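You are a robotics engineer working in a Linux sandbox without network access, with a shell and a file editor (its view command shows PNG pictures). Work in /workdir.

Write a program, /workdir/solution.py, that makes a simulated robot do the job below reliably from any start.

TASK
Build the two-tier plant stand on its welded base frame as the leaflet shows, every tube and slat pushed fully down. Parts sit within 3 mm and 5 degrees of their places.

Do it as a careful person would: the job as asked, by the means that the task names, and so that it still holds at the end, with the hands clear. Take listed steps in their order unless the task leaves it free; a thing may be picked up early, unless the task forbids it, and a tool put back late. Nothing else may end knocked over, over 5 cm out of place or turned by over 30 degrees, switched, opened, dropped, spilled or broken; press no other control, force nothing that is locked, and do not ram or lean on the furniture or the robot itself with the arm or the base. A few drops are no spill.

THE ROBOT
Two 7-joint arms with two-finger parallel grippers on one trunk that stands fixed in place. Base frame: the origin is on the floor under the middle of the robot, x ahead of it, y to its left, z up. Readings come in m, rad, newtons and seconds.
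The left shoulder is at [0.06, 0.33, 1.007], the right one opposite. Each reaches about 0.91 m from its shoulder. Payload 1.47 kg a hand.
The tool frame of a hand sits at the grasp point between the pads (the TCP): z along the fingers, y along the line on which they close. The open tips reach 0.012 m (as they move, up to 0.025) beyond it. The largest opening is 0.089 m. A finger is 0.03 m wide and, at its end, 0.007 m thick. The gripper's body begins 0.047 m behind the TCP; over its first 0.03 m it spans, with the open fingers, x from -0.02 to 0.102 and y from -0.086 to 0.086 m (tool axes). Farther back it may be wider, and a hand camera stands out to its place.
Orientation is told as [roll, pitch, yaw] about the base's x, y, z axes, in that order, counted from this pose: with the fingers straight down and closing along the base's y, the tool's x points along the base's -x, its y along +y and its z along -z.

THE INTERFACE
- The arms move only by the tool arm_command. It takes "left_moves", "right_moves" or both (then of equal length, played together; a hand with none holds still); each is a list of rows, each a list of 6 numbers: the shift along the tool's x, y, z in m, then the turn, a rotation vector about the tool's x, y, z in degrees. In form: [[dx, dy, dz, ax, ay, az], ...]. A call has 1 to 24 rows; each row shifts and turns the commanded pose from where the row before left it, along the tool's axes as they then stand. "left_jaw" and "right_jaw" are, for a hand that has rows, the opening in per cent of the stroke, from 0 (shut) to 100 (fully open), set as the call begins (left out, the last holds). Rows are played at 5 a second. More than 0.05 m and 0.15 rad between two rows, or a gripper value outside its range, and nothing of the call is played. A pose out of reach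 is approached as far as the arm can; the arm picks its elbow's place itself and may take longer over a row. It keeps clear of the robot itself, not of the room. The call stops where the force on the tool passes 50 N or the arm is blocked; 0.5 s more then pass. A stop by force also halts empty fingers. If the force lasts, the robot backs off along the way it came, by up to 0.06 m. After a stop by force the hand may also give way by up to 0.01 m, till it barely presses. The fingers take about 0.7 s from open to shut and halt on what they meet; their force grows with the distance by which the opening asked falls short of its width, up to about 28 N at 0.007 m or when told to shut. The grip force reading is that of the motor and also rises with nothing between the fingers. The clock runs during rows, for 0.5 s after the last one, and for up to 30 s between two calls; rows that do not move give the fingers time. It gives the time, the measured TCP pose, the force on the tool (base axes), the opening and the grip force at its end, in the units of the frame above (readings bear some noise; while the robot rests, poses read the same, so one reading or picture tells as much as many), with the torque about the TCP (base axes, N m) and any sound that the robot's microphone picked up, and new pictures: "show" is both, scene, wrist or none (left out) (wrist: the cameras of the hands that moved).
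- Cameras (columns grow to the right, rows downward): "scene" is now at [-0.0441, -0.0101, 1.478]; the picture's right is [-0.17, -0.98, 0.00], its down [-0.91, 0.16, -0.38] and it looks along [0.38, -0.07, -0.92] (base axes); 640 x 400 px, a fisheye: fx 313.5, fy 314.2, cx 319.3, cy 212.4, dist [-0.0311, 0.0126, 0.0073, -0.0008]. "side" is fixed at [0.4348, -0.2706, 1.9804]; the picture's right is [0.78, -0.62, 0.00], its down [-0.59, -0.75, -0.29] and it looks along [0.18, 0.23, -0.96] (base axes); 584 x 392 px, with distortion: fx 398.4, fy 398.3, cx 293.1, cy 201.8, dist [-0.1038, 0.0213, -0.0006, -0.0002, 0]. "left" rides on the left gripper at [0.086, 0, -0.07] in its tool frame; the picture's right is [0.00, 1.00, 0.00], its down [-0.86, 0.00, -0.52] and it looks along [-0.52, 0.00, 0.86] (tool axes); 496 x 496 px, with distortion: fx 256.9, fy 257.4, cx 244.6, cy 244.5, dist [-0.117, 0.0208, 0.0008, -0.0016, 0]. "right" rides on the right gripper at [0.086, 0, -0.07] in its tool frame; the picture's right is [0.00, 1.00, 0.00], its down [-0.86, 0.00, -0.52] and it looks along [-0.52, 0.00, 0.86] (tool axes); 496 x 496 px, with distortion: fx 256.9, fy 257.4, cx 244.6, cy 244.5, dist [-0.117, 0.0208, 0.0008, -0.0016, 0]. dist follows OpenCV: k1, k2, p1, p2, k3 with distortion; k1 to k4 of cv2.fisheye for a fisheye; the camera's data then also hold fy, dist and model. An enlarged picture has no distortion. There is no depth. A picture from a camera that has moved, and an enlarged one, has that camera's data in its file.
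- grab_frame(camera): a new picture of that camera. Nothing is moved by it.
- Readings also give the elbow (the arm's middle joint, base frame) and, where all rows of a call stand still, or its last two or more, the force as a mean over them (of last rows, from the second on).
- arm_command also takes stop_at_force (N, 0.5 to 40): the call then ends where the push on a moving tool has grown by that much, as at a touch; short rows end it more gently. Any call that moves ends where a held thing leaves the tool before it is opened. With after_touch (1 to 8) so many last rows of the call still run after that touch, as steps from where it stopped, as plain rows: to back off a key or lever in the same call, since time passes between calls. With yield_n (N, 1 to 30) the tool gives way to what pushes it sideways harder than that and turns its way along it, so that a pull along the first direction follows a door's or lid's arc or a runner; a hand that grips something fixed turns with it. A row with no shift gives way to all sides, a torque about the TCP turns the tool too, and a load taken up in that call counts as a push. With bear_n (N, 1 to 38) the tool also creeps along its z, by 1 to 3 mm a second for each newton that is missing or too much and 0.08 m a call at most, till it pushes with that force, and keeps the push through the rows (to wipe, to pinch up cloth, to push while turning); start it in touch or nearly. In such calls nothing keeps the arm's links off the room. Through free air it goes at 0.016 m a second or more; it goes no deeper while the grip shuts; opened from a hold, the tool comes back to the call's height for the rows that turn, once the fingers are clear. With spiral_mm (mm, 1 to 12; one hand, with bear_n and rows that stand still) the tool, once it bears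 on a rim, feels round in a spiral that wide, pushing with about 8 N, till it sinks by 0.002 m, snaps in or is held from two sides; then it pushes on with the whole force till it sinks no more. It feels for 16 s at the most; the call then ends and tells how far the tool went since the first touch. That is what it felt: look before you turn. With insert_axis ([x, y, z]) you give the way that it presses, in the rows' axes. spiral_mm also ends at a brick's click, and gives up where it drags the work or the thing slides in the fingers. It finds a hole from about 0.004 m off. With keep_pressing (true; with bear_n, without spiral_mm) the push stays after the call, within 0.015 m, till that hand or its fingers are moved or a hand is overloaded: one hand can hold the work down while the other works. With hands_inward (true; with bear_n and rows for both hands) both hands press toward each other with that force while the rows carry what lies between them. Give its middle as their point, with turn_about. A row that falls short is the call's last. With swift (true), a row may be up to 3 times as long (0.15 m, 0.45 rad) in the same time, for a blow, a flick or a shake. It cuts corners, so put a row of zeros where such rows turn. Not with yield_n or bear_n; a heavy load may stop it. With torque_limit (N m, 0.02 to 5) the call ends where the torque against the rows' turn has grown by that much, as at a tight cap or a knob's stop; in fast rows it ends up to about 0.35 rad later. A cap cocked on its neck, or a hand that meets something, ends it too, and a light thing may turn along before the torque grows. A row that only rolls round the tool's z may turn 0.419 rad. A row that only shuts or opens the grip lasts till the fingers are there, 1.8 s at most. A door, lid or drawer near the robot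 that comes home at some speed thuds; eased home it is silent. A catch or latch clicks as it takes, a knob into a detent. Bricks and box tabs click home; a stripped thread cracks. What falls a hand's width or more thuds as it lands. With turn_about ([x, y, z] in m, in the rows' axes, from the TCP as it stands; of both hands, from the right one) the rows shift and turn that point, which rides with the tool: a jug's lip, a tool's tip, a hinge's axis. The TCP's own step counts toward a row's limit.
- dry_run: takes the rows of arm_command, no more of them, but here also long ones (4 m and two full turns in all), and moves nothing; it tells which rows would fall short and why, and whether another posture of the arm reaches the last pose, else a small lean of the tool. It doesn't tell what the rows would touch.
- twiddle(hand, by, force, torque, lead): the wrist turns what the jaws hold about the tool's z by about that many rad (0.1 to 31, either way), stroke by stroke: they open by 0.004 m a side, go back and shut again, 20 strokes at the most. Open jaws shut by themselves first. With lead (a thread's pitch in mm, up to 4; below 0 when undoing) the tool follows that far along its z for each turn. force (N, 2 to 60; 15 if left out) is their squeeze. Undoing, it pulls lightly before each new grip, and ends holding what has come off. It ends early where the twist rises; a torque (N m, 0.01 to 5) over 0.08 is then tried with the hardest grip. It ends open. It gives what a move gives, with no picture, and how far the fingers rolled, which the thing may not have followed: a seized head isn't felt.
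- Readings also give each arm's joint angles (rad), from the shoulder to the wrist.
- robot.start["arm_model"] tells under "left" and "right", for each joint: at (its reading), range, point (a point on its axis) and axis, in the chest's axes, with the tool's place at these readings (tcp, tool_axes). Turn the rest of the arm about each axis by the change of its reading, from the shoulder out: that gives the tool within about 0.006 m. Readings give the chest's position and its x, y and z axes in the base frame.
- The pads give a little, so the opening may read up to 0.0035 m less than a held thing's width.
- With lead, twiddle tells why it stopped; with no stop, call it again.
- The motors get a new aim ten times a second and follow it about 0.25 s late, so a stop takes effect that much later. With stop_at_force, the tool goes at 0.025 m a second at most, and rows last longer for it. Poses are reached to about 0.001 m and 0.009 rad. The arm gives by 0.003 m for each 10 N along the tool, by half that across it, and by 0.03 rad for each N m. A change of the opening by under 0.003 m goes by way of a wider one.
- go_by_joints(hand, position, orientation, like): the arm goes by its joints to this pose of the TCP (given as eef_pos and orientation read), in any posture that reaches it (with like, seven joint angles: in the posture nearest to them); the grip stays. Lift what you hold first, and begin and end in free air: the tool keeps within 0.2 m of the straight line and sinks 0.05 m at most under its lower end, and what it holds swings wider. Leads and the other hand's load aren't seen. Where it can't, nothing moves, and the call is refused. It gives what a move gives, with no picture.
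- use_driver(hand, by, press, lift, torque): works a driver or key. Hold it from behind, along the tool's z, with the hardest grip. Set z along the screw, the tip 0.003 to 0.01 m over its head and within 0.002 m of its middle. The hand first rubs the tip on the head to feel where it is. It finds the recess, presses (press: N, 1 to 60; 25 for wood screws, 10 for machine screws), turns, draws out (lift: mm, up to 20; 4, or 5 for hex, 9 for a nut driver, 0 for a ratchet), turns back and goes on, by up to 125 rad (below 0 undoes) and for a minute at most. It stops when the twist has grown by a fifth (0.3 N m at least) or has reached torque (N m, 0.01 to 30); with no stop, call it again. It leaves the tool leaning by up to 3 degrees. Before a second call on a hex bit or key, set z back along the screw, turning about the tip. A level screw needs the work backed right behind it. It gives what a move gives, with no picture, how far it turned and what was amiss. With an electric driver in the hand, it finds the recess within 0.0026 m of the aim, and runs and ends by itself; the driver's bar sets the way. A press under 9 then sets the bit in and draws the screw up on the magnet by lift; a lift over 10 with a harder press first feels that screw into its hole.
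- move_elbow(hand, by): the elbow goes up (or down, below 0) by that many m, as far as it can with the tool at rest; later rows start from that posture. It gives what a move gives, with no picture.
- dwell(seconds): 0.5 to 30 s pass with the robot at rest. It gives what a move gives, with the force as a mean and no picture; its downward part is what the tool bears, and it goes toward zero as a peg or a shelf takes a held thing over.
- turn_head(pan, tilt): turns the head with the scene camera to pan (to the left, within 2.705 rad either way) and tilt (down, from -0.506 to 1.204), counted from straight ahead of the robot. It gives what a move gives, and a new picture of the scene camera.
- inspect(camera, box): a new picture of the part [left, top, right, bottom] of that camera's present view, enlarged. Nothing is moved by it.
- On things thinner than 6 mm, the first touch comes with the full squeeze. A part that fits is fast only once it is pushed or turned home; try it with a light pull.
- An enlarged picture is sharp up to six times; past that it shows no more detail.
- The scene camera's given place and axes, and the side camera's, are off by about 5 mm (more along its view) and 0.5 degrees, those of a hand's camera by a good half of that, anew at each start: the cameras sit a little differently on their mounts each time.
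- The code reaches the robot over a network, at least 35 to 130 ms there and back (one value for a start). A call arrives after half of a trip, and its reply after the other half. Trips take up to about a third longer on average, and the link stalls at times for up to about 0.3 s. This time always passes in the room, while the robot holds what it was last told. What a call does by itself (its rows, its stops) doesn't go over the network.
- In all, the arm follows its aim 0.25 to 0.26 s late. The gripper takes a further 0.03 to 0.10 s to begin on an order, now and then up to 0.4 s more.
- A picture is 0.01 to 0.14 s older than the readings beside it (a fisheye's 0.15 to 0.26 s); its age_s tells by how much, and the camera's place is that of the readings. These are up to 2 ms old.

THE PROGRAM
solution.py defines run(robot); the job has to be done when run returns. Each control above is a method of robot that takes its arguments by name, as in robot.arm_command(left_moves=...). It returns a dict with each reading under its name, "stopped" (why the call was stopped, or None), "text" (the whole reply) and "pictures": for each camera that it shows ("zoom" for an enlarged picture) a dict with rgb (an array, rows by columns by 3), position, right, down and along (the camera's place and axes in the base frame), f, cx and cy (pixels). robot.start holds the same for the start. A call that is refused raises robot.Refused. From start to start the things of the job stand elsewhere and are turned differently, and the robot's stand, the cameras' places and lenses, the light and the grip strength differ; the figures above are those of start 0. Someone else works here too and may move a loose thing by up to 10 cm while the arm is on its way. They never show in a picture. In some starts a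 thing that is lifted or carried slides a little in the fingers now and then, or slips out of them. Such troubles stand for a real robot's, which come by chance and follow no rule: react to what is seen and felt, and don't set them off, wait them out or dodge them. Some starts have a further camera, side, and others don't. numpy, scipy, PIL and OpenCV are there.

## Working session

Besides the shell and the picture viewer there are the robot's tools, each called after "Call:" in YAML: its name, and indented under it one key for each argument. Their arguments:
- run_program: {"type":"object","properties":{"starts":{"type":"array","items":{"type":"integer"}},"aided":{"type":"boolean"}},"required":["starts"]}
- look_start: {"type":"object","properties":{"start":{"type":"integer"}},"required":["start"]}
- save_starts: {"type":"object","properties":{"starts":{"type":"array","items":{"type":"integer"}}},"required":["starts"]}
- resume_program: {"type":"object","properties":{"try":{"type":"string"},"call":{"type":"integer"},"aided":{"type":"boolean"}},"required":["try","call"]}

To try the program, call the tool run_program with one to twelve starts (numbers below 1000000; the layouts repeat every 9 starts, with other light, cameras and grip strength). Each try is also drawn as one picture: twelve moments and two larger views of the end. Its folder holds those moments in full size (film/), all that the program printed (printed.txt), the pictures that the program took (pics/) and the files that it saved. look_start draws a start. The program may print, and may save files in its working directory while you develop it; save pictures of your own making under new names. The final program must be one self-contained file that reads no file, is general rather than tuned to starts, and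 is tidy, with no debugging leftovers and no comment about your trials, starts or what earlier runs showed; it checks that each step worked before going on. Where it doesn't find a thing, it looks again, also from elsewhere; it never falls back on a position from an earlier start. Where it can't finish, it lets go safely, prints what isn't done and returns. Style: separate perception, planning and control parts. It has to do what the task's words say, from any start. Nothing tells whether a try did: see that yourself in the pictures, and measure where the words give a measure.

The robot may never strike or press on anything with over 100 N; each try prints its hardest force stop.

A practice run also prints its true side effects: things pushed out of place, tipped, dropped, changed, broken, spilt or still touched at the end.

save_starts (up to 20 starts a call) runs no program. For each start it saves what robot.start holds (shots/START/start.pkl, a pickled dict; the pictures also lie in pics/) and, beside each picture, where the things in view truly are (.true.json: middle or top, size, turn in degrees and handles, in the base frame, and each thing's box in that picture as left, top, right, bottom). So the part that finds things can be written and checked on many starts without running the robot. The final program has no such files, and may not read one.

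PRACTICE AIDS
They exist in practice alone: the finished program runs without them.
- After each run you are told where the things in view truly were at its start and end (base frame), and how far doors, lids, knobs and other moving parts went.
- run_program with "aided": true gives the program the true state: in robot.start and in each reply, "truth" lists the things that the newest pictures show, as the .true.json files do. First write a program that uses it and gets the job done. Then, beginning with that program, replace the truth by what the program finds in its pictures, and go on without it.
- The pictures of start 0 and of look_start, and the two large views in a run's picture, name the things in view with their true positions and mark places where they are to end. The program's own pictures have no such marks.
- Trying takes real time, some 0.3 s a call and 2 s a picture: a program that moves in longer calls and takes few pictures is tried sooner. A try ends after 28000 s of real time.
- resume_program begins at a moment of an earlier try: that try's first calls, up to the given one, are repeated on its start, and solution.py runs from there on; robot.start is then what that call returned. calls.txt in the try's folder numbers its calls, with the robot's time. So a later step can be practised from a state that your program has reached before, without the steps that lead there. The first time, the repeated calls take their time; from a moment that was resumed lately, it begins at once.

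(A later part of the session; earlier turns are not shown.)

View /tmp/m.png

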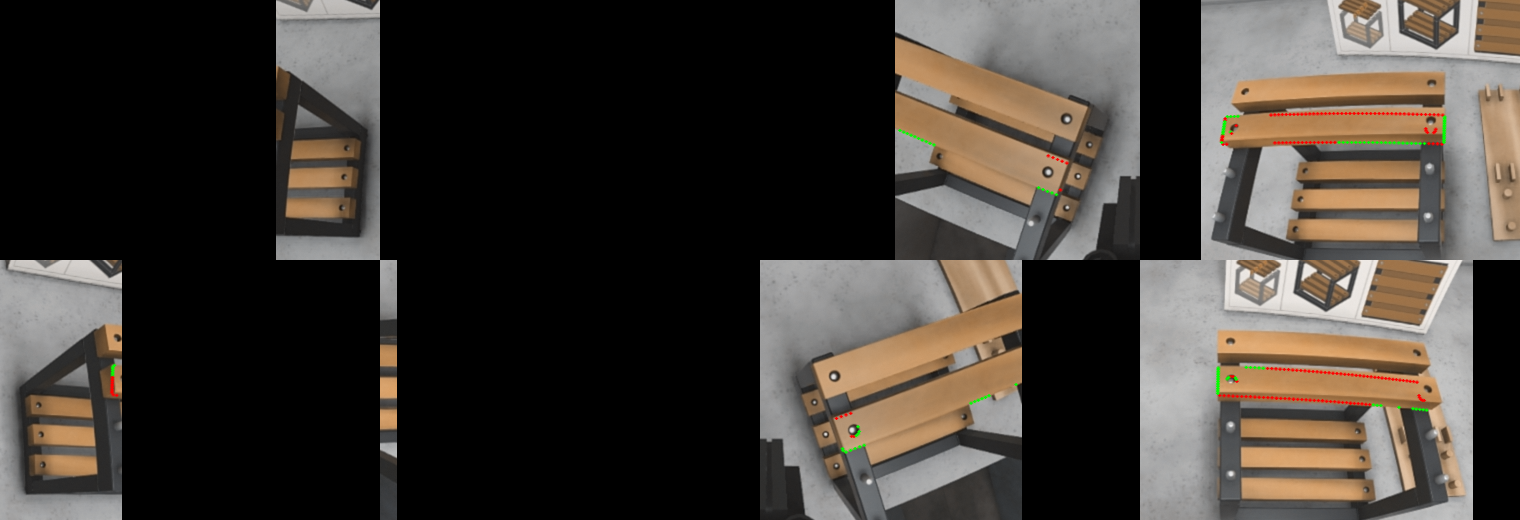

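```bash
cd /workdir && wc -l src/*.py && cat src/a_models.py src/b_perception.py
```

```text
  267 src/a_models.py
  588 src/b_perception.py
  460 src/c_planning.py
  113 src/d_control.py
  326 src/e_job.py
 1754 total
"""Builds the two-tier plant stand: lower slats, uprights, top rails, top slats.

The file has five parts: models of the things, perception (finding and fitting those models in the pictures of the
hand cameras), planning (grasps, reach and clearance), control (moving one arm) and the job that ties them together.
Poses are 4 x 4 matrices in the robot's base frame; lengths are in metres.
"""
from collections import namedtuple
from contextlib import contextmanager
from functools import cache
from itertools import islice, product

import cv2
import numpy as np
from scipy.ndimage import gaussian_filter1d, map_coordinates, maximum_filter, maximum_filter1d
from scipy.optimize import least_squares
from scipy.sparse.csgraph import dijkstra
from scipy.spatial import KDTree
from scipy.spatial.transform import Rotation

# ======================================================================================================================
# Geometry
# ======================================================================================================================

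X, Y, Z = np.eye(3)
DEGREE = np.pi / 180


def shift(x=0.0, y=0.0, z=0.0):
    pose = np.eye(4)
    pose[:3, 3] = x, y, z
    return pose


def motion(twist):
    """The pose given by a shift (first three numbers) and a rotation vector (last three)."""
    pose = shift(*twist[:3])
    pose[:3, :3] = cv2.Rodrigues(np.array(twist[3:], float))[0]
    return pose


def twist_of(pose):
    return np.r_[pose[:3, 3], Rotation.from_matrix(pose[:3, :3]).as_rotvec()]


def turn(axis, degrees):
    return motion(np.r_[0, 0, 0, axis * degrees * DEGREE])


def inverse(pose):
    return np.linalg.inv(pose)


def apply(pose, points):
    return points @ pose[:3, :3].T + pose[:3, 3]


def unit(vectors):
    return vectors / np.maximum(np.linalg.norm(vectors, axis=-1, keepdims=True), 1e-12)


def gap(a, b):
    """Distance and angle between two poses."""
    twist = twist_of(inverse(a) @ b)
    return np.linalg.norm(twist[:3]), np.linalg.norm(twist[3:])


def between(a, b, share):
    return a @ motion(share * twist_of(inverse(a) @ b))


def hand_pose(position, heading, lean):
    """A tool pose whose fingers lean from straight down toward the heading, with the camera on that side."""
    return shift(*position) @ turn(Z, heading) @ turn(Y, -lean) @ turn(X, 180)


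# ======================================================================================================================
# Models
# ======================================================================================================================

PAINT, WOOD, STEEL, TABLE, HAND, NOTHING = range(6)


def box(centre, size, material, bevel=0.0):
    return np.r_[centre, np.array(size) / 2, material, bevel]


class Shape:
    """A rigid thing made of boxes. A part's x runs along its length, from the middle of its first box."""

    def __init__(self, name, boxes, symmetries=(np.eye(4),)):
        self.name = name
        self.boxes = np.array(boxes)
        self.symmetries = list(symmetries)
        self.half = self.boxes[0, 3:6]
        self.material = int(self.boxes[0, 6])
        self.radius = np.linalg.norm(np.abs(self.boxes[:, :3]) + self.boxes[:, 3:6], axis=1).max()


class Body:
    """A shape at a pose."""

    def __init__(self, shape, pose):
        self.shape, self.pose = shape, pose

    @property
    def position(self):
        return self.pose[:3, 3]


def distances(points, bodies):
    """How far each point is from the nearest of the bodies; below zero inside one."""
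    least = np.full(len(points), np.inf)
    for body in bodies:
        local = body.pose[:3, :3].T @ (points - body.position).T
        for solid in body.shape.boxes:
            beyond = np.abs(local - solid[:3, None]) - solid[3:6, None]
            least = np.minimum(least, np.linalg.norm(np.maximum(beyond, 0), axis=0) + np.minimum(beyond.max(0), 0))
    return least


def surface_points(shape, spacing):
    """Points all over the faces of a shape's boxes; on big boxes they lie farther apart."""
    points = []
    for solid in shape.boxes:
        counts = np.ceil(2 * solid[3:6] / max(spacing, solid[3:6].min() * 0.5)).astype(int) + 1
        lattice = np.array(list(product(*(np.linspace(-1, 1, count) for count in counts))))
        points.append(solid[:3] + lattice[np.abs(lattice).max(1) == 1] * solid[3:6])
    return np.vstack(points)


@cache
def part_points(shape):
    return surface_points(shape, 0.008)


def lowered(body, height):
    """The body's pose when it is moved up or down until its lowest point is at that height."""
    boxes = body.shape.boxes
    lowest = (apply(body.pose, boxes[:, :3])[:, 2] - boxes[:, 3:6] @ np.abs(body.pose[2, :3])).min()
    return shift(z=height - lowest) @ body.pose


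class Slot:
    """A part's place on the frame, and how deep it goes onto its pins or plugs there."""

    def __init__(self, name, shape, pose, depth):
        self.name, self.shape, self.pose, self.depth = name, shape, pose, depth


SIDES = (1, -1)
HALF_TURNS = [np.eye(4), turn(Z, 180)]
QUARTER_TURNS = [flip @ turn(X, roll) for flip in HALF_TURNS for roll in (0, 180, 90, 270)]
CORNER_X, CORNER_Y, BAR, BEVEL, WALL = 0.08, 0.1, 0.02, 0.0015, 0.0015
PIN, PLUG, HOLE_RADIUS = (0.008, 0.008, 0.012), (0.016, 0.016, 0.024), 0.0048
LOWER_PINS, UPPER_PINS = (0.046, 0.0, -0.046), (0.069, 0.023, -0.023, -0.069)
LOWER_DECK, UPPER_DECK = 0.024, 0.164

SLAT = Shape("slat", [box((0, 0, 0), (0.226, 0.03, 0.015), WOOD)],
             [flip @ turn(X, roll) for flip in HALF_TURNS for roll in (0, 180)])
TUBE = Shape("upright", [box((0, 0, 0), (0.12, BAR, BAR), PAINT)], QUARTER_TURNS)
RAIL = Shape("top rail", [box((0, 0, 0), (0.18, BAR, BAR), PAINT, BEVEL)]
             + [box((side * CORNER_X, 0, -0.022), PLUG, STEEL) for side in SIDES]
             + [box((x, 0, 0.016), PIN, STEEL) for x in UPPER_PINS], HALF_TURNS)
FRAME = Shape("base frame", [box((0, side * CORNER_Y, 0.014), (0.18, BAR, BAR), PAINT, BEVEL) for side in SIDES]
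              + [box((side * CORNER_X, 0, 0.014), (BAR, 0.18, BAR), PAINT, BEVEL) for side in SIDES]
              + [box((a * CORNER_X, b * CORNER_Y, 0.036), PLUG, STEEL) for a, b in product(SIDES, SIDES)]
              + [box((x, side * CORNER_Y, 0.03), PIN, STEEL) for x, side in product(LOWER_PINS, SIDES)], HALF_TURNS)
HOLDER = Shape("parts holder", [box((0, 0, 0.004), (0.28, 0.116, 0.008), WOOD)]
               + [box((x, side * 0.032, 0.015), (0.014, 0.014, 0.014), WOOD)
                  for x, side in product((-0.121, -0.069), SIDES)]
               + [box((0.047 + a * CORNER_X, b * 0.032 + c * 0.012, 0.015), (0.024, 0.006, 0.014), WOOD)
                  for a, b, c in product(SIDES, SIDES, SIDES)], HALF_TURNS)

PARTS = (RAIL, TUBE, SLAT)

# Where the holder keeps the uprights and rails.
POCKETS = ([(TUBE, shift(x, side * 0.032, 0.068) @ turn(Y, -90)) for x, side in product((-0.121, -0.069), SIDES)]
           + [(RAIL, shift(0.047, side * 0.032, 0.042)) for side in SIDES])

# The leaflet's steps in their order.
STEPS = [[Slot(f"lower slat {i + 1}", SLAT, shift(x, 0, LOWER_DECK + SLAT.half[2]) @ turn(Z, 90), PIN[2])
          for i, x in enumerate(LOWER_PINS)],
         [Slot(f"upright {i + 1}", TUBE, shift(a * CORNER_X, b * CORNER_Y, LOWER_DECK + 0.06) @ turn(Y, -90), PLUG[2])
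          for i, (a, b) in enumerate(product(SIDES, SIDES))],
         [Slot(f"top rail {i + 1}", RAIL, shift(0, side * CORNER_Y, UPPER_DECK - BAR / 2), PLUG[2])
          for i, side in enumerate(SIDES)],
         [Slot(f"top slat {i + 1}", SLAT, shift(x, 0, UPPER_DECK + SLAT.half[2]) @ turn(Z, 90), PIN[2])
          for i, x in enumerate(UPPER_PINS)]]
SLOTS = [slot for step in STEPS for slot in step]


@cache
def borne_by(slot):
    """The later parts that sit on this one."""
    return [other for other in SLOTS[SLOTS.index(slot) + 1:]
            if distances(apply(other.pose, part_points(other.shape)), [Body(slot.shape, slot.pose)]).min() < 0.002]


HANDS = ("left", "right")
STROKE, FINGER_REACH, FINGER_HALF_WIDTH = 0.089, 0.025, 0.015


def gripper_shape(opening, camera=True):
    """The gripper in its tool frame: fingers, links, housing and, if asked for, wrist and camera."""
    spans = [(-0.022, 0.03, -0.057, 0.057, -0.15, -0.045)]
    for side in SIDES:
        for half_width, thickness, back, front in ((FINGER_HALF_WIDTH, 0.007, -0.025, FINGER_REACH),
                                                   (0.01, 0.013, -0.025, 0.011),
                                                   (0.013, 0.021, -0.036, -0.014), (0.013, 0.034, -0.045, -0.027),
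                                                   (0.009, 0.049, -0.075, -0.036)):
            inner, outer = sorted((side * opening / 2, side * (opening / 2 + thickness)))
            spans.append((-half_width, half_width, inner, outer, back, front))
    if camera:
        spans += [(0.03, 0.102, -0.023, 0.023, -0.11, -0.047), (-0.05, 0.05, -0.05, 0.05, -0.29, -0.11)]
    spans = np.array(spans)
    return Shape("gripper", [box((low + high) / 2, high - low, HAND) for low, high in zip(spans[:, ::2], spans[:, 1::2])])


# The part of the room that the program works in: about the height at which it looks for the table top, and how far
# to the sides and ahead the arms go.
WORK_HEIGHT, WORK_FRONT, WORK_BACK, WORK_SIDE = 0.74, 0.46, 1.0, 0.6


class Scene:
    """What is known of the things on the table."""

    def __init__(self):
        self.height, self.front = WORK_HEIGHT, WORK_FRONT
        self.frame = self.holder = None
        self.seated = []
        self.loose = []

    def table(self):
        size = (1.0, 2 * WORK_SIDE, 0.04)
        return Body(Shape("table", [box((0, 0, 0), size, TABLE)]), shift(self.front + 0.5, 0, self.height - 0.02))

    def bounds(self):
        """The walls at the sides, and the back of the table, where the leaflet stands."""
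        walls = [box((0.7, side * (WORK_SIDE + 0.1), 1), (1.4, 0.2, 2), NOTHING) for side in SIDES]
        return Body(Shape("bounds", walls + [box((1.11, 0, self.height), (0.4, 0.57, 0.54), NOTHING)]), np.eye(4))

    def stand(self, slots=None):
        """The frame with the parts that sit on it, as one body."""
        boxes = [FRAME.boxes]
        for slot in self.seated if slots is None else slots:
            own = slot.shape.boxes
            boxes.append(np.c_[apply(slot.pose, own[:, :3]), own[:, 3:6] @ np.abs(slot.pose[:3, :3].T), own[:, 6:]])
        return Body(Shape("stand", np.vstack(boxes)), self.frame.pose)

    def others(self, *left_out):
        """Table, holder and loose parts."""
        return [body for body in [self.table(), self.holder] + self.loose if body and body not in left_out]

    def bodies(self, *left_out):
        return self.others(*left_out) + ([self.stand()] if self.frame else [])

    def open_slots(self):
        """The places still to be filled in the first unfinished step."""
        unfilled = ([slot for slot in step if slot not in self.seated] for step in STEPS)
        return next((slots for slots in unfilled if slots), [])

    def missing(self, shape):
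        """How many parts of a shape are neither on the stand nor known to lie about."""
        return (sum(slot.shape is shape for slot in SLOTS if slot not in self.seated)
                - sum(part.shape is shape for part in self.loose))


# ======================================================================================================================
# Perception
# ======================================================================================================================

Fit = namedtuple("Fit", "pose quality missed support covariance")

# How far a pose may be off before a fit: shifts, then turns.
RESTING = np.array([0.002, 0.002, 0.0005, 0.2 * DEGREE, 0.2 * DEGREE, 1 * DEGREE])
NUDGED = np.array([0.006, 0.006, 0.001, 0.3 * DEGREE, 0.3 * DEGREE, 2.5 * DEGREE])
SIGHTED = np.array([0.016, 0.006, 0.001, 0.3 * DEGREE, 0.3 * DEGREE, 5 * DEGREE])
ADRIFT = np.array([0.016, 0.007, 0.008, 8 * DEGREE, 6 * DEGREE, 5 * DEGREE])
ON_PINS = np.array([0.001, 0.001, 0.003, 1.5 * DEGREE, 1.5 * DEGREE, 0.7 * DEGREE])
GRIPPED = np.array([0.0008, 0.0005, 0.0008, 0.3 * DEGREE, 0.4 * DEGREE, 0.3 * DEGREE])
SLID = np.array([0.001, 0.0005, 0.003, 0.3 * DEGREE, 0.8 * DEGREE, 0.3 * DEGREE])
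SWUNG = np.array([0.003, 0.0005, 0.004, 0.3 * DEGREE, 4 * DEGREE, 0.3 * DEGREE])
UNCALIBRATED = np.array([0.005, 0.005, 0.005, 1.5 * DEGREE, 1.5 * DEGREE, 1.5 * DEGREE])
GOOD_FIT, SURE_FIT = 0.55, 0.75  # qualities of a fit
CONFIRMED, REFUTED = 0.2, 0.45  # shares of its edges that are missed
GLARE = 0.15  # pixels by which the light side of an edge spills over the dark one


def cast(eye, rays, bodies):
    """For each ray from the eye: the multiple of it at which it first meets a body, and that body's material."""
    depth, material = np.full(len(rays), np.inf), np.full(len(rays), NOTHING)
    lengths = np.linalg.norm(rays, axis=1)
    for body in bodies:
        toward = body.position - eye
        ahead = np.flatnonzero(toward @ toward - (rays @ toward / lengths) ** 2 < body.shape.radius ** 2)
        if not len(ahead):
            continue
        origin = apply(inverse(body.pose), eye)
        local = body.pose[:3, :3].T @ rays[ahead].T
        slope = 1 / np.where(np.abs(local) < 1e-9, 1e-9, local)
        steepness = np.abs(slope)
        for solid in body.shape.boxes:
            middle, half = (solid[:3] - origin)[:, None] * slope, solid[3:6, None] * steepness
            enter, leave = (middle - half).max(0), (middle + half).min(0)
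            hit = (enter < leave) & (enter > 0) & (enter < depth[ahead])
            depth[ahead[hit]], material[ahead[hit]] = enter[hit], solid[6]
    return depth, material


def colour_cast(rgb):
    """A camera's colour for grey, from a picture whose upper part is mostly table and wall."""
    upper = rgb[:len(rgb) * 3 // 5].reshape(-1, 3) + 1.0
    lighter = upper[upper[:, 2] >= np.median(upper[:, 2])]
    return np.median(lighter / lighter[:, 1:2], axis=0)


class View:
    """A picture of a hand camera, with the camera's pose and the gripper that hides a part of it."""

    def __init__(self, hand, picture, tool, opening, mount, grey):
        self.hand, self.tool = hand, tool
        self.stated = shift(*picture["position"])
        axes = np.c_[picture["right"], picture["down"], picture["along"]]
        self.stated[:3, :3] = Rotation.from_matrix(axes).as_matrix()
        self.remount(mount)
        self.lens = np.array([[picture["f"], 0, picture["cx"]], [0, picture["fy"], picture["cy"]], [0, 0, 1]])
        self.distortion = np.array(picture["dist"], float)
        self.gripper = Body(gripper_shape(opening, camera=False), tool)
        self.gripper.shape.boxes[:, 3:6] += 0.001
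        rgb = (picture["rgb"] / grey).astype(np.float32)
        self.size = len(rgb)
        self.red, self.warmth = rgb[..., 0].copy(), rgb[..., 0] - rgb[..., 2]
< truncated lines 340-570 >
...  voters[alive] += 1
            self.cells[1:-1, 1:-1, level] = (least * np.minimum(voters / 2, 1)).reshape(size[:2])[1:-1, 1:-1]

    @staticmethod
    def votes(material, view, known):
        """At half size: each pixel's vote for the material (below zero for none), and how far its ray is free."""
        side = view.size // 2
        pixels = np.indices((side, side)).reshape(2, -1).T[:, ::-1] * 2.0
        depth, seen = (a.reshape(side, side) for a in cast(view.eye, view.rays(pixels), known + [view.gripper]))
        rival = PAINT if material == WOOD else WOOD
        vote, like_rival = view.likeness(material)[::2, ::2], view.likeness(rival)[::2, ::2]
        explained = np.isin(seen, (material, HAND, NOTHING) if material == PAINT else (material, HAND))
        explained = cv2.dilate(explained.astype(np.uint8), np.ones((3, 3), np.uint8)) > 0
        vote[(explained & (vote > 0.3)) | ((like_rival > 0.5) & (seen != rival))] = -1
        return vote, depth + np.where(seen == TABLE, 0.03, 0.004)

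    def at(self, points):
        index = np.clip(np.rint((points - self.corner) / self.CELL).astype(int), 0, np.array(self.cells.shape) - 1)
        return self.cells[index[..., 0], index[..., 1], index[..., 2]]

    def filled(self):
        return self.corner + np.argwhere(self.cells > 0.4) * self.CELL

    def clear_around(self, body, margin=0.008):
        index = np.argwhere(self.cells > 0)
        near = index[distances(self.corner + index * self.CELL, [body]) < margin]
        self.cells[tuple(near.T)] = 0


def footprint(shape):
    """Points well inside and just outside the outline of a shape, at the height of its first box."""
    random = np.random.default_rng(0)
    reach = (np.abs(shape.boxes[:, :2]) + shape.boxes[:, 3:5]).max(0) + 0.015
    points = np.c_[random.uniform(-reach, reach, (1500, 2)), np.full(1500, shape.boxes[0, 2])]
    columns = shape.boxes[shape.boxes[:, 6] == shape.material] * [1, 1, 1, 1, 1, 99, 1, 1]
    depth = distances(points, [Body(Shape(shape.name, columns), np.eye(4))])
    return points[(depth < -0.004) & (depth > -0.016)][:40], points[(depth > 0.005) & (depth < 0.012)][:40]


def best_match(shape, hull, heights=None):
    """The pose at which the shape fills the hull best, and its score: lying level between two heights of its first
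    box, or else at any height and slope."""
    random = np.random.default_rng(0)
    inside, outside = footprint(shape)

    def scores(turned, places):
        return (hull.at(places[:, None] + inside @ turned.T).mean(1) - hull.at(places[:, None] + outside @ turned.T).mean(1))

    seeds = hull.filled()
    level = heights is not None
    if level:
        seeds = seeds[(seeds[:, 2] >= heights[0]) & (seeds[:, 2] <= heights[1])]
    if not len(seeds):
        return None, 0.0
    seeds = random.permutation(seeds)[:1200]
    anchor = shape.boxes[0, :3]
    slopes = [0] if level else [0, *range(8, 40, 10), *range(-8, -40, -10), 50, -50, 65, -65, 78, -78, 90]
    best, best_score = None, -1.0
    for yaw, slope in product(range(0, 180, 5 if level else 8), slopes):
        turned = (turn(Z, yaw) @ turn(Y, slope))[:3, :3]
        found = scores(turned, seeds - turned @ anchor)
        if found.max() > best_score:
            best, best_score = (seeds[found.argmax()] - turned @ anchor, yaw, slope), found.max()
    for _ in range(60):
        place, yaw, slope = best
        yaw, slope = yaw + random.normal(0, 1.5), slope + (0 if level else random.normal(0, 2))
        turned = (turn(Z, yaw) @ turn(Y, slope))[:3, :3]
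        places = place + random.normal(size=(40, 3)) * [0.008, 0.003, 0 if level else 0.003] @ turned.T
        found = scores(turned, places)
        if found.max() > best_score:
            best, best_score = (places[found.argmax()], yaw, slope), found.max()
    return shift(*best[0]) @ turn(Z, best[1]) @ turn(Y, best[2]), best_score


def plug_contrast(rail, views, others):
    """How clearly the pictures show something at a rail's pins and plugs."""
    steel = Shape("plugs", rail.shape.boxes[rail.shape.boxes[:, 6] == STEEL])
    points = apply(rail.pose, surface_points(steel, 0.003))
    contrast = [0.0]
    for view in views:
        depth, material = cast(view.eye, points - view.eye, others + [rail, view.gripper])
        pixels = view.project(points)
        shown = view.contains(pixels) & (material == STEEL)
        slope = np.hypot(*np.gradient(cv2.GaussianBlur(view.red, (0, 0), 0.8)))
        contrast += list(read(slope, pixels[shown]))
    return np.mean(contrast)


def identify(shape, pose, level, views, scene):
    """Tries the ways in which a part may lie about a rough pose of its long axis; the best Fit."""
    others = scene.bodies()
    if level:
        spread, rolls = SIGHTED, (0,) if shape is TUBE else (0, 90)
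        guesses = [lowered(Body(shape, pose @ turn(X, roll)), scene.height) for roll in rolls]
    else:
        spread, guesses = ADRIFT, [pose @ turn(X, roll) for roll in range(0, 180 if shape is SLAT else 90, 30)]

    def refit(guess, share):
        return fit(Body(shape, guess), views, others, spread * share, levelled(guess, guess[2, 3]) if level else guess)

    best = max((refit(refit(guess, 1).pose, 0.4) for guess in guesses), key=lambda found: found.quality)
    best = max(best, refit(best.pose, 0.25), key=lambda found: found.quality)
    if shape is RAIL:
        poses = [best.pose @ turn(X, roll) for roll in (0, 90, 180, 270)]
        poses = [pose for pose in poses if lowered(Body(RAIL, pose), scene.height)[2, 3] < pose[2, 3] + 0.005] or poses
        best = best._replace(pose=max(poses, key=lambda pose: plug_contrast(Body(RAIL, pose), views, others)))
    return best


def facing_away(pose):
    """Of the two poses that a half turn makes alike, the one whose x points away from the robot."""
    return pose if pose[0, 0] >= 0 else pose @ HALF_TURNS[1]


def levelled(pose, height):
    return shift(pose[0, 3], pose[1, 3], height) @ turn(Z, np.arctan2(pose[1, 0], pose[0, 0]) / DEGREE)


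def first_sight(views, scene):
    """The frame's pose while the table's height and the camera mounts are known only roughly, or None."""
    pose, score = best_match(FRAME, Hull(PAINT, views, scene, scene.others()), scene.height + np.array([-0.01, 0.04]))
    if score < 0.5:
        return None
    for spread in (UNCALIBRATED * [1, 1, 2.5, 0.2, 0.2, 2], UNCALIBRATED * [0.5, 0.5, 1, 0.2, 0.2, 0.5]):
        scene.height = min(scene.height, pose[2, 3])
        pose = fit(Body(FRAME, pose), views, scene.others(), spread).pose
    scene.height = pose[2, 3]
    return facing_away(levelled(pose, scene.height))


def table_front(views, scene):
    """Where the light table top ends toward the robot."""
    xs, ys = np.arange(WORK_FRONT - 0.04, WORK_FRONT + 0.16, 0.002), np.linspace(-0.45, 0.45, 19)
    points = np.array([(x, y, scene.height) for y in ys for x in xs])
    rises = []
    for view in views:
        pixels = view.project(points)
        free = view.contains(pixels) & np.isinf(cast(view.eye, points - view.eye, [view.gripper])[0])
        light, free = np.log(read(view.red, pixels) + 10).reshape(len(ys), -1), free.reshape(len(ys), -1)
        rises.append(np.where(free[:, 4:] & free[:, :-4], light[:, 4:] - light[:, :-4], 0))
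    return xs[2 + np.mean(rises, axis=(0, 1)).argmax()]


def update_stand(views, scene, others, spread=RESTING):
    """Fits the stand where it was last seen, and takes the new pose if the views are good enough; the Fit."""
    found = fit(scene.stand(), views, others, spread)
    if found.quality > GOOD_FIT:
        scene.frame.pose = levelled(found.pose, scene.height)
    return found


def search_stand(views, scene):
    hull = Hull(PAINT, views, scene, [scene.table()])
    pose, _ = best_match(FRAME, hull, scene.height + np.array([0.01, 0.02]))
    if pose is None:
        return False
    last = scene.frame.pose
    scene.frame.pose = levelled(min((pose @ half for half in HALF_TURNS), key=lambda p: gap(p, last)[1]), scene.height)
    if update_stand(views, scene, scene.others(), NUDGED).quality > GOOD_FIT:
        return True
    scene.frame.pose = last
    return False


def parts_in_pockets(holder, views, scene):
    """The uprights and rails that stand in the holder at this pose and aren't known yet."""
    expected = [Body(shape, holder.pose @ pocket) for shape, pocket in POCKETS if scene.missing(shape) > 0]
    expected = [part for part in expected if all(gap(part.pose, known.pose)[0] > 0.015 for known in scene.loose)]
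    around = scene.bodies(scene.holder) + [holder]
    fits = [(part, fit(part, views, around + [other for other in expected if other is not part], RESTING))
            for part in expected]
    return [Body(part.shape, found.pose) for part, found in fits if found.quality > GOOD_FIT]


def update_holder(views, scene):
    """Finds the holder, where it was or anywhere, and what it holds."""
    found = scene.holder and fit(scene.holder, views, scene.bodies(scene.holder), NUDGED)
    if found and found.missed < REFUTED:
        holders = [Body(HOLDER, levelled(found.pose, scene.height))]
    else:
        last, scene.holder = scene.holder, None
        pose, score = best_match(HOLDER, Hull(WOOD, views, scene, scene.bodies()), scene.height + np.array([0.002, 0.01]))
        if score < 0.5:
            scene.holder = last
            return
        pose = fit(Body(HOLDER, levelled(pose, scene.height)), views, scene.bodies(), NUDGED).pose
        holders = [Body(HOLDER, levelled(pose, scene.height) @ half) for half in HALF_TURNS]
        holders.sort(key=lambda holder: gap(holder.pose, last.pose)[1] if last else 0)
    scene.holder, parts = max(((holder, parts_in_pockets(holder, views, scene)) for holder in holders),
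                              key=lambda choice: len(choice[1]))
    scene.loose += parts


def can_lie(part, scene):
    """Whether a part at this pose would stay out of everything else that is known, and rest on something. Its ends
    may hold a peg or a plug."""
    points, core = part_points(part.shape), np.linspace(X, -X, 20) * (part.shape.half[0] - 0.03)
    points = points[np.abs(points[:, 1:]).max(1) >= part.shape.half[1:].min()]
    room = distances(apply(part.pose, points), scene.bodies())
    if room.min() < -0.004 or distances(apply(part.pose, core), scene.bodies()).min() < 0:
        return False
    touching = points[room < 0.005, 0]
    return len(touching) > 0 and (abs(part.pose[2, 0]) > 0.8 or (touching.min() < 0.01 and touching.max() > -0.01))


def search_parts(shape, views, scene):
    """Looks for the missing parts of a shape: first lying level on the table, then in any attitude. Doubtful finds
    are taken only where sure ones don't make up the number."""
    if scene.missing(shape) <= 0:
        return
    hull, doubtful = Hull(shape.material, views, scene, scene.bodies()), []
    hull.clear_around(scene.table(), 0.006)
    hull.clear_around(scene.bounds(), 0.02)
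    for slot in set(STEPS[0]) & set(scene.seated):
        shadow = Shape("shadow", [box((0, 0, -0.02), (2 * CORNER_Y, 0.04, 0.04), NOTHING)])
        hull.clear_around(Body(shadow, scene.frame.pose @ slot.pose))
    cells = hull.cells
    for height in [0.012] + [0.036] * (shape is RAIL) + [None]:
        hull.cells, level, failures = cells.copy(), height is not None, 0
        for part in scene.loose:
            hull.clear_around(part, 0.004)
        while scene.missing(shape) > 0 and failures < (3 if level else 5):
            pose, score = best_match(shape, hull, scene.height + height + np.array([-0.002, 0.002]) if level else None)
            if score < 0.25:
                break
            hull.clear_around(Body(shape, pose))
            found = identify(shape, pose, level, views, scene)
            if found.quality > SURE_FIT and can_lie(Body(shape, found.pose), scene):
                scene.loose.append(Body(shape, found.pose))
            else:
                doubtful += [found] if found.quality > GOOD_FIT else []
                failures += 1
    for found in sorted(doubtful, key=lambda found: -found.quality):
        if scene.missing(shape) > 0 and can_lie(Body(shape, found.pose), scene):
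            scene.loose.append(Body(shape, found.pose))


def misplacement(slot, views, scene):
    """Fits a part at its place on the stand: the Fit, and how far the worse of its ends is from there."""
    place = Body(slot.shape, scene.frame.pose @ slot.pose)
    others = scene.others() + [scene.stand([other for other in scene.seated if other is not slot])]
    found = fit(place, views, others, ON_PINS)
    ends = np.array([X, -X]) * slot.shape.half[0]
    return found, np.linalg.norm(apply(found.pose, ends) - apply(place.pose, ends), axis=1).max()


def take_stock(views, scene):
    """Brings the scene up to date from views of the whole table; whether the stand was found."""
    if update_stand(views, scene, scene.others(), NUDGED).quality < GOOD_FIT and not search_stand(views, scene):
        return False
    for part in list(scene.loose):
        found = fit(part, views, scene.bodies(part), RESTING)
        if found.quality > SURE_FIT:
            part.pose = found.pose
        else:
            scene.loose.remove(part)
    for slot in reversed(list(scene.seated)):
        if not any(other in scene.seated for other in borne_by(slot)):
            found, error = misplacement(slot, views, scene)
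            if found.missed > REFUTED or (found.quality > GOOD_FIT and error > 0.004):
                scene.seated.remove(slot)
    for slot in SLOTS:
        if slot in scene.open_slots() and scene.missing(slot.shape) > 0:
            found, error = misplacement(slot, views, scene)
            if found.quality > 0.7 and error < 0.003:
                scene.seated.append(slot)
    update_holder(views, scene)
    for shape in PARTS:
        search_parts(shape, views, scene)
    return True


def fit_in_hand(body, view, scene):
    """Fits a held part: as it lay between the pads before, or slid down between them, or swung about them. The
    freer a fit, the better the picture has to bear it out."""
    closing = view.tool[:3, 1]
    pivot = view.tool.copy()
    if abs(closing[2]) < 0.8:
        up = unit(Z - closing[2] * closing)
        pivot[:3, :3] = np.c_[np.cross(closing, up), closing, up]
    others = scene.bodies()

    def moved(drop, angle, spread):
        guess = pivot @ shift(z=-drop) @ turn(Y, angle) @ inverse(pivot) @ body.pose
        return fit(Body(body.shape, guess), [view], others, spread, pivot)

    fits = [(1.0, moved(0, 0, GRIPPED))]
    if fits[0][1].missed > 0.08:
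        fits += [(0.9, moved(drop, 0, SLID)) for drop in (0.003, 0.009, 0.015, 0.021)]
    if min(found.missed for _, found in fits) > CONFIRMED:
        fits += [(0.7, moved(0.003, angle, SWUNG)) for angle in (0, -8, 8, -16, 16)]
    return max(fits, key=lambda entry: entry[0] * entry[1].support * (1 - entry[1].missed))[1]
```

```bash
cd /workdir && sed -n 70,310p src/b_perception.py
```

```text
        self.eye = self.pose[:3, 3]

    def project(self, points):
        local = (points - self.eye) @ self.pose[:3, :3]
        depth = np.maximum(local[..., 2], 1e-3)
        x, y = local[..., 0] / depth, local[..., 1] / depth
        k1, k2, p1, p2, k3 = self.distortion
        r2 = x * x + y * y
        gain = 1 + r2 * (k1 + r2 * (k2 + r2 * k3))
        x, y = x * gain + 2 * p1 * x * y + p2 * (r2 + 2 * x * x), y * gain + p1 * (r2 + 2 * y * y) + 2 * p2 * x * y
        return np.stack([self.lens[0, 0] * x + self.lens[0, 2], self.lens[1, 1] * y + self.lens[1, 2]], -1)

    def rays(self, pixels):
        flat = cv2.undistortPointsIter(pixels.reshape(-1, 1, 2).astype(float), self.lens, self.distortion, None, None,
                                       (cv2.TERM_CRITERIA_COUNT, 15, 0)).reshape(-1, 2)
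        return unit(np.c_[flat, np.ones(len(flat))]) @ self.pose[:3, :3].T

    def contains(self, pixels, margin=4):
        return ((pixels > margin) & (pixels < self.size - 1 - margin)).all(-1)

    def likeness(self, material):
        """How much each pixel looks like bare wood or like dark paint, from 0 to 1."""
        red, warmth = cv2.blur(self.red, (3, 3)), cv2.blur(self.warmth, (3, 3))
        wood = np.clip((warmth / (red + 25) - 0.12) / 0.08, 0, 1)
        if material == WOOD:
            return wood
        around = cv2.morphologyEx(red, cv2.MORPH_CLOSE, np.ones((51, 51), np.uint8))
        return np.clip((0.83 - red / (around + 1)) / 0.18, 0, 1) * (1 - wood)


def read(image, pixels):
    return map_coordinates(image, [pixels[..., 1], pixels[..., 0]], order=1, mode="nearest")


# ---------------------------------------------------------------------------------------------------- fitting to edges

LENGTHWISE, CROSSWISE, BORE = range(3)


@cache
def edge_points(shape):
    """Points on the edges of a shape's long boxes and of its holes, one a row: place, normals of the two faces,
    material, bevel and kind of edge."""
    rows = []
    for solid in shape.boxes[shape.boxes[:, 3:6].max(1) > 0.05]:
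        centre, half = solid[:3], solid[3:6]
        for along, a, b in product(range(3), SIDES, SIDES):
            tangent, first, second = np.roll(np.eye(3), -along, axis=0) * [[1], [a], [b]]
            reach = half[along] - 0.002
            count = max(2, int(reach / (0.002 if reach > 0.02 else 0.0008)))
            corner = centre + (first + second) * half
            rows += [np.r_[corner + tangent * t, first, second, solid[6:], CROSSWISE if along else LENGTHWISE]
                     for t in np.linspace(-reach, reach, count)]
    if shape is SLAT:
        for end, side, angle in product(SIDES, SIDES, np.arange(14) * np.pi / 7):
            out = np.array([np.cos(angle), np.sin(angle), 0])
            hole = end * CORNER_Y * X + side * shape.half[2] * Z
            rows.append(np.r_[hole + HOLE_RADIUS * out, side * Z, -out, WOOD, 0, CROSSWISE])
    if shape is TUBE:
        for end, out, t in product(SIDES, (Y, Z, -Y, -Z), np.linspace(-0.006, 0.006, 6)):
            place = end * shape.half[0] * X + out * (BAR / 2 - WALL) + t * np.cross(X, out)
            rows.append(np.r_[place, end * X, out, PAINT, 0, BORE])
    return np.array(rows)


def visible_edges(body, edges, view, others):
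    """The edge points that should show in the view, with their tangents and outward directions.

    Paint is seen by its outline against something lighter and well behind it, since shadows blur an edge close to
    the table. Wood is seen by the rim of a face that the light from above falls on, unless the next face is lit
    as well. A tube's upper end is seen, from near, by its dark bore."""
    turned = body.pose[:3, :3].T
    points, first, second = apply(body.pose, edges[:, :3]), edges[:, 3:6] @ turned, edges[:, 6:9] @ turned
    wood, bore = edges[:, 9] == WOOD, edges[:, 11] == BORE
    swap = ((second[:, 2] > first[:, 2]) & ~bore)[:, None]
    upper, lower = np.where(swap, second, first), np.where(swap, first, second)
    sight, distance = unit(view.eye - points), np.linalg.norm(view.eye - points, axis=1)
    upper_seen, lower_seen = (upper * sight).sum(1), (lower * sight).sum(1)
    outline = (upper_seen * lower_seen < 0) & ~bore
    rim = (upper[:, 2] > 0.35) & (upper_seen > 0.2) & (outline | (upper[:, 2] - lower[:, 2] > 0.6))
    keep = np.select([wood, bore], [rim, (upper[:, 2] > 0.7) & (upper_seen > 0.6) & (distance < 0.18)], outline)
    keep &= view.contains(view.project(points))
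    points, upper, lower, sight, distance, wood, bore, outline, edges = (
        column[keep] for column in (points, upper, lower, sight, distance, wood, bore, outline, edges))
    tangent = np.cross(upper, lower)
    out = unit(np.cross(tangent, sight))
    out *= np.sign((out * np.where(outline[:, None], upper + lower, lower)).sum(1))[:, None]
    points = points + edges[:, 10:11] * (out - upper - lower)
    rays, aside = points - view.eye, out * distance[:, None] * 2.5 / view.lens[0, 0]
    bodies = others + [body, view.gripper]
    depth, inner = cast(view.eye, rays - 0.6 * aside, bodies)
    seen = (inner == edges[:, 9]) & ((1 - depth) * distance < np.where(wood | bore, 0.005, 0.02))
    for side, backdrop in ((1.2, bodies), (-0.4, others)):
        depth, outer = cast(view.eye, rays + side * aside, backdrop)
        behind = (depth - 1) * distance
        sets_off_wood = (outer != HAND) & (behind > -0.003) & ((outer != WOOD) | (~outline & (behind < 0.01)))
        sets_off_paint = np.isin(outer, (TABLE, WOOD)) & (behind > np.where(lower[:, 2] < -0.7, 0.04, 0.011))
        seen &= bore | np.where(wood, sets_off_wood, sets_off_paint)
    return points[seen], tangent[seen], out[seen], wood[seen], edges[seen, 11]


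def edge_profiles(body, edges, views, others, pivot, offsets):
    """For each visible edge point: the picture's contrast at the offsets across it, how many pixels it moves across
    for each coordinate of a twist about the pivot, and its kind."""
    contrasts, slopes, kinds = [np.zeros((0, len(offsets)))], [np.zeros((0, 6))], [np.zeros(0)]
    for view in views:
        points, tangent, out, wood, kind = visible_edges(body, edges, view, others)
        if not len(points):
            continue
        pixels = view.project(points)
        along = unit(view.project(points + 1e-4 * tangent) - pixels)
        across = along[:, ::-1] * [1, -1]
        across *= np.sign(((view.project(points + 1e-4 * out) - pixels) * across).sum(1))[:, None]
        pull = np.stack([((view.project(points + 1e-5 * axis) - pixels) * across).sum(1) / 1e-5
                         for axis in pivot[:3, :3].T], 1)
        slopes.append(np.c_[pull, np.cross(apply(inverse(pivot), points), pull)])
        line = pixels[:, None] + (offsets + np.where(wood, GLARE, -GLARE)[:, None])[..., None] * across[:, None]
        profile = np.mean([np.where(wood[:, None], -read(view.warmth, line + side * along[:, None]),
                                    read(view.red, line + side * along[:, None])) for side in (-1, 0, 1)], axis=0)
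        contrasts.append(gaussian_filter1d(profile, 1.4, axis=1, order=1) * 2)
        kinds.append(kind)
    return np.vstack(contrasts), np.vstack(slopes), np.concatenate(kinds)


def best_twist(contrast, slopes, offsets, spread):
    """Tries twists within the spread, ever more finely, for the one that puts most edge points on an edge."""
    random = np.random.default_rng(0)
    strength = np.tanh(np.maximum(contrast, 0) / 10)
    starts = np.arange(len(slopes)) * len(offsets)
    best = np.zeros((1, 6))
    for scale, width in ((1.2, 13), (0.4, 9), (0.15, 5), (0.06, 3)):
        twists = np.r_[best, random.choice(best, 2000) + random.normal(size=(2000, 6)) * spread * scale]
        columns = np.clip(np.rint((twists @ slopes.T - offsets[0]) * 2), 0, len(offsets) - 1).astype(int)
        scores = maximum_filter1d(strength, width, axis=1).take(starts + columns).mean(1)
        best = twists[np.argsort(0.003 * ((twists / spread) ** 2).sum(1) - scores)[:20]]
    return best[0]


def nearest_edges(contrast, offsets):
    """The offset of the strongest edge on each profile, and whether there is one."""
    rows, peak = np.arange(len(contrast)), contrast[:, 1:-1].argmax(1) + 1
    left, top, right = (contrast[rows, peak + step] for step in (-1, 0, 1))
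    refinement = np.clip(0.5 * (left - right) / np.minimum(left - 2 * top + right, -1e-6), -1, 1)
    return offsets[peak] + 0.5 * refinement, (top > 4) & (top >= left) & (top >= right)


def fit(body, views, others, spread, pivot=None):
    """Fits a body's pose to its edges in the views.

    The spread tells how far the pose may be off, along and about the axes of the pivot (the base's axes at the body
    unless given). The quality is the share of edge points found, on the lengthwise or the other edges, whichever is
    worse. Missed is the share of all that should show and don't; a bore may be too dark to show. The support is the
    number found. The covariance tells how well the views pin the pose down."""
    pivot = shift(*body.position) if pivot is None else pivot
    edges, local = edge_points(body.shape), inverse(pivot) @ body.pose
    twist = np.zeros(6)
    for reach in (45, 3, 2.5, 2.5):
        offsets = np.arange(-reach, reach + 0.1, 0.5)
        moved = pivot @ motion(twist)
        contrast, slopes, kinds = edge_profiles(Body(body.shape, moved @ local), edges, views, others, moved, offsets)
        if len(slopes) < 8:
            return Fit(body.pose, 0.0, 0.0, 0, np.diag(spread ** 2))
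        if reach > 3:
            twist = best_twist(contrast, slopes, offsets, spread)
            continue
        found, valid = nearest_edges(contrast, offsets)
        step = np.zeros(6)
        for tolerance in (1.5, 0.8, 0.5, 0.5):
            weights = valid / (1 + ((found - slopes @ step) / tolerance) ** 2) / 0.8 ** 2
            information = slopes.T @ (slopes * weights[:, None]) + np.diag(spread ** -2)
            step = np.linalg.solve(information, slopes.T @ (weights * found) - twist / spread ** 2)
        twist = twist + step
    matched = valid & (np.abs(found - slopes @ step) < 1.0)
    due = matched | (kinds != BORE)
    quality = min(matched[group].sum() / (due[group].sum() + 2) for group in (kinds == LENGTHWISE, kinds != LENGTHWISE))
    missed = (due & ~matched).sum() / (due.sum() + 10)
    return Fit(pivot @ motion(twist) @ local, quality, missed, matched.sum(), np.linalg.inv(information))


def calibrate(views, scene):
    """The errors of the two camera mounts and the frame's pose that make all views of the frame agree."""
    fits = [(view, fit(scene.frame, [view], scene.others(), UNCALIBRATED)) for view in views]
    fits = [(view, found) for view, found in fits if found.quality > GOOD_FIT]
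    if any(sum(view.hand == hand for view, _ in fits) < 2 for hand in HANDS):
        return None
    arm_noise = np.diag([0.0004] * 3 + [0.002] * 3) ** 2
    weights = [np.linalg.inv(np.linalg.cholesky(found.covariance + arm_noise)) for _, found in fits]

    def unpack(numbers):
        return dict(zip(HANDS, numbers[:12].reshape(2, 6))), scene.frame.pose @ motion(np.r_[numbers[12:15], 0, 0, numbers[15]])

    def misfit(numbers):
        mounts, frame = unpack(numbers)
        parts = [mount / ([0.003] * 3 + [0.005] * 3) for mount in mounts.values()]
        for (view, found), weight in zip(fits, weights):
            seen = view.stated @ motion(mounts[view.hand]) @ inverse(view.pose) @ found.pose
            parts.append(weight @ np.r_[seen[:3, 3] - frame[:3, 3], twist_of(seen @ inverse(frame))[3:]])
        return np.concatenate(parts)

    return unpack(least_squares(misfit, np.zeros(16), x_scale=0.001, loss="soft_l1", f_scale=2).x)


# ----------------------------------------------------------------------------------------------------------- searching

class Hull:
    """The space over the table that looks like a material in every view, though no known body explains it."""

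    CELL = 0.004

    def __init__(self, material, views, scene, known):
        self.corner = np.array([WORK_FRONT, -WORK_SIDE, scene.height - 0.02])
        size = np.ceil(np.array([WORK_BACK - WORK_FRONT, 2 * WORK_SIDE, 0.23]) / self.CELL).astype(int)
        self.cells = np.zeros(size, np.float32)
        maps = [self.votes(material, view, known) for view in views]
        plane = np.indices(size[:2]).reshape(2, -1).T
        for level in range(1, size[2] - 1):
            points = self.corner + np.c_[plane, np.full(len(plane), level)] * self.CELL
            least, voters = np.ones(len(points)), np.zeros(len(points))
            for view, (vote, depth) in zip(views, maps):
                alive = np.flatnonzero(least > 0)
                pixels = view.project(points[alive])
                shown = view.contains(pixels)
                alive, (column, row) = alive[shown], np.rint(pixels[shown] / 2).astype(int).T
                counts = (vote[row, column] >= 0) & (np.linalg.norm(points[alive] - view.eye, axis=1) < depth[row, column])
                alive = alive[counts]
                least[alive] = np.minimum(least[alive], vote[row, column][counts])
                voters[alive] += 1
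            self.cells[1:-1, 1:-1, level] = (least * np.minimum(voters / 2, 1)).reshape(size[:2])[1:-1, 1:-1]

    @staticmethod
    def votes(material, view, known):
        """At half size: each pixel's vote for the material (below zero for none), and how far its ray is free."""
        side = view.size // 2
        pixels = np.indices((side, side)).reshape(2, -1).T[:, ::-1] * 2.0
        depth, seen = (a.reshape(side, side) for a in cast(view.eye, view.rays(pixels), known + [view.gripper]))
        rival = PAINT if material == WOOD else WOOD
        vote, like_rival = view.likeness(material)[::2, ::2], view.likeness(rival)[::2, ::2]
        explained = np.isin(seen, (material, HAND, NOTHING) if material == PAINT else (material, HAND))
        explained = cv2.dilate(explained.astype(np.uint8), np.ones((3, 3), np.uint8)) > 0
        vote[(explained & (vote > 0.3)) | ((like_rival > 0.5) & (seen != rival))] = -1
        return vote, depth + np.where(seen == TABLE, 0.03, 0.004)
```

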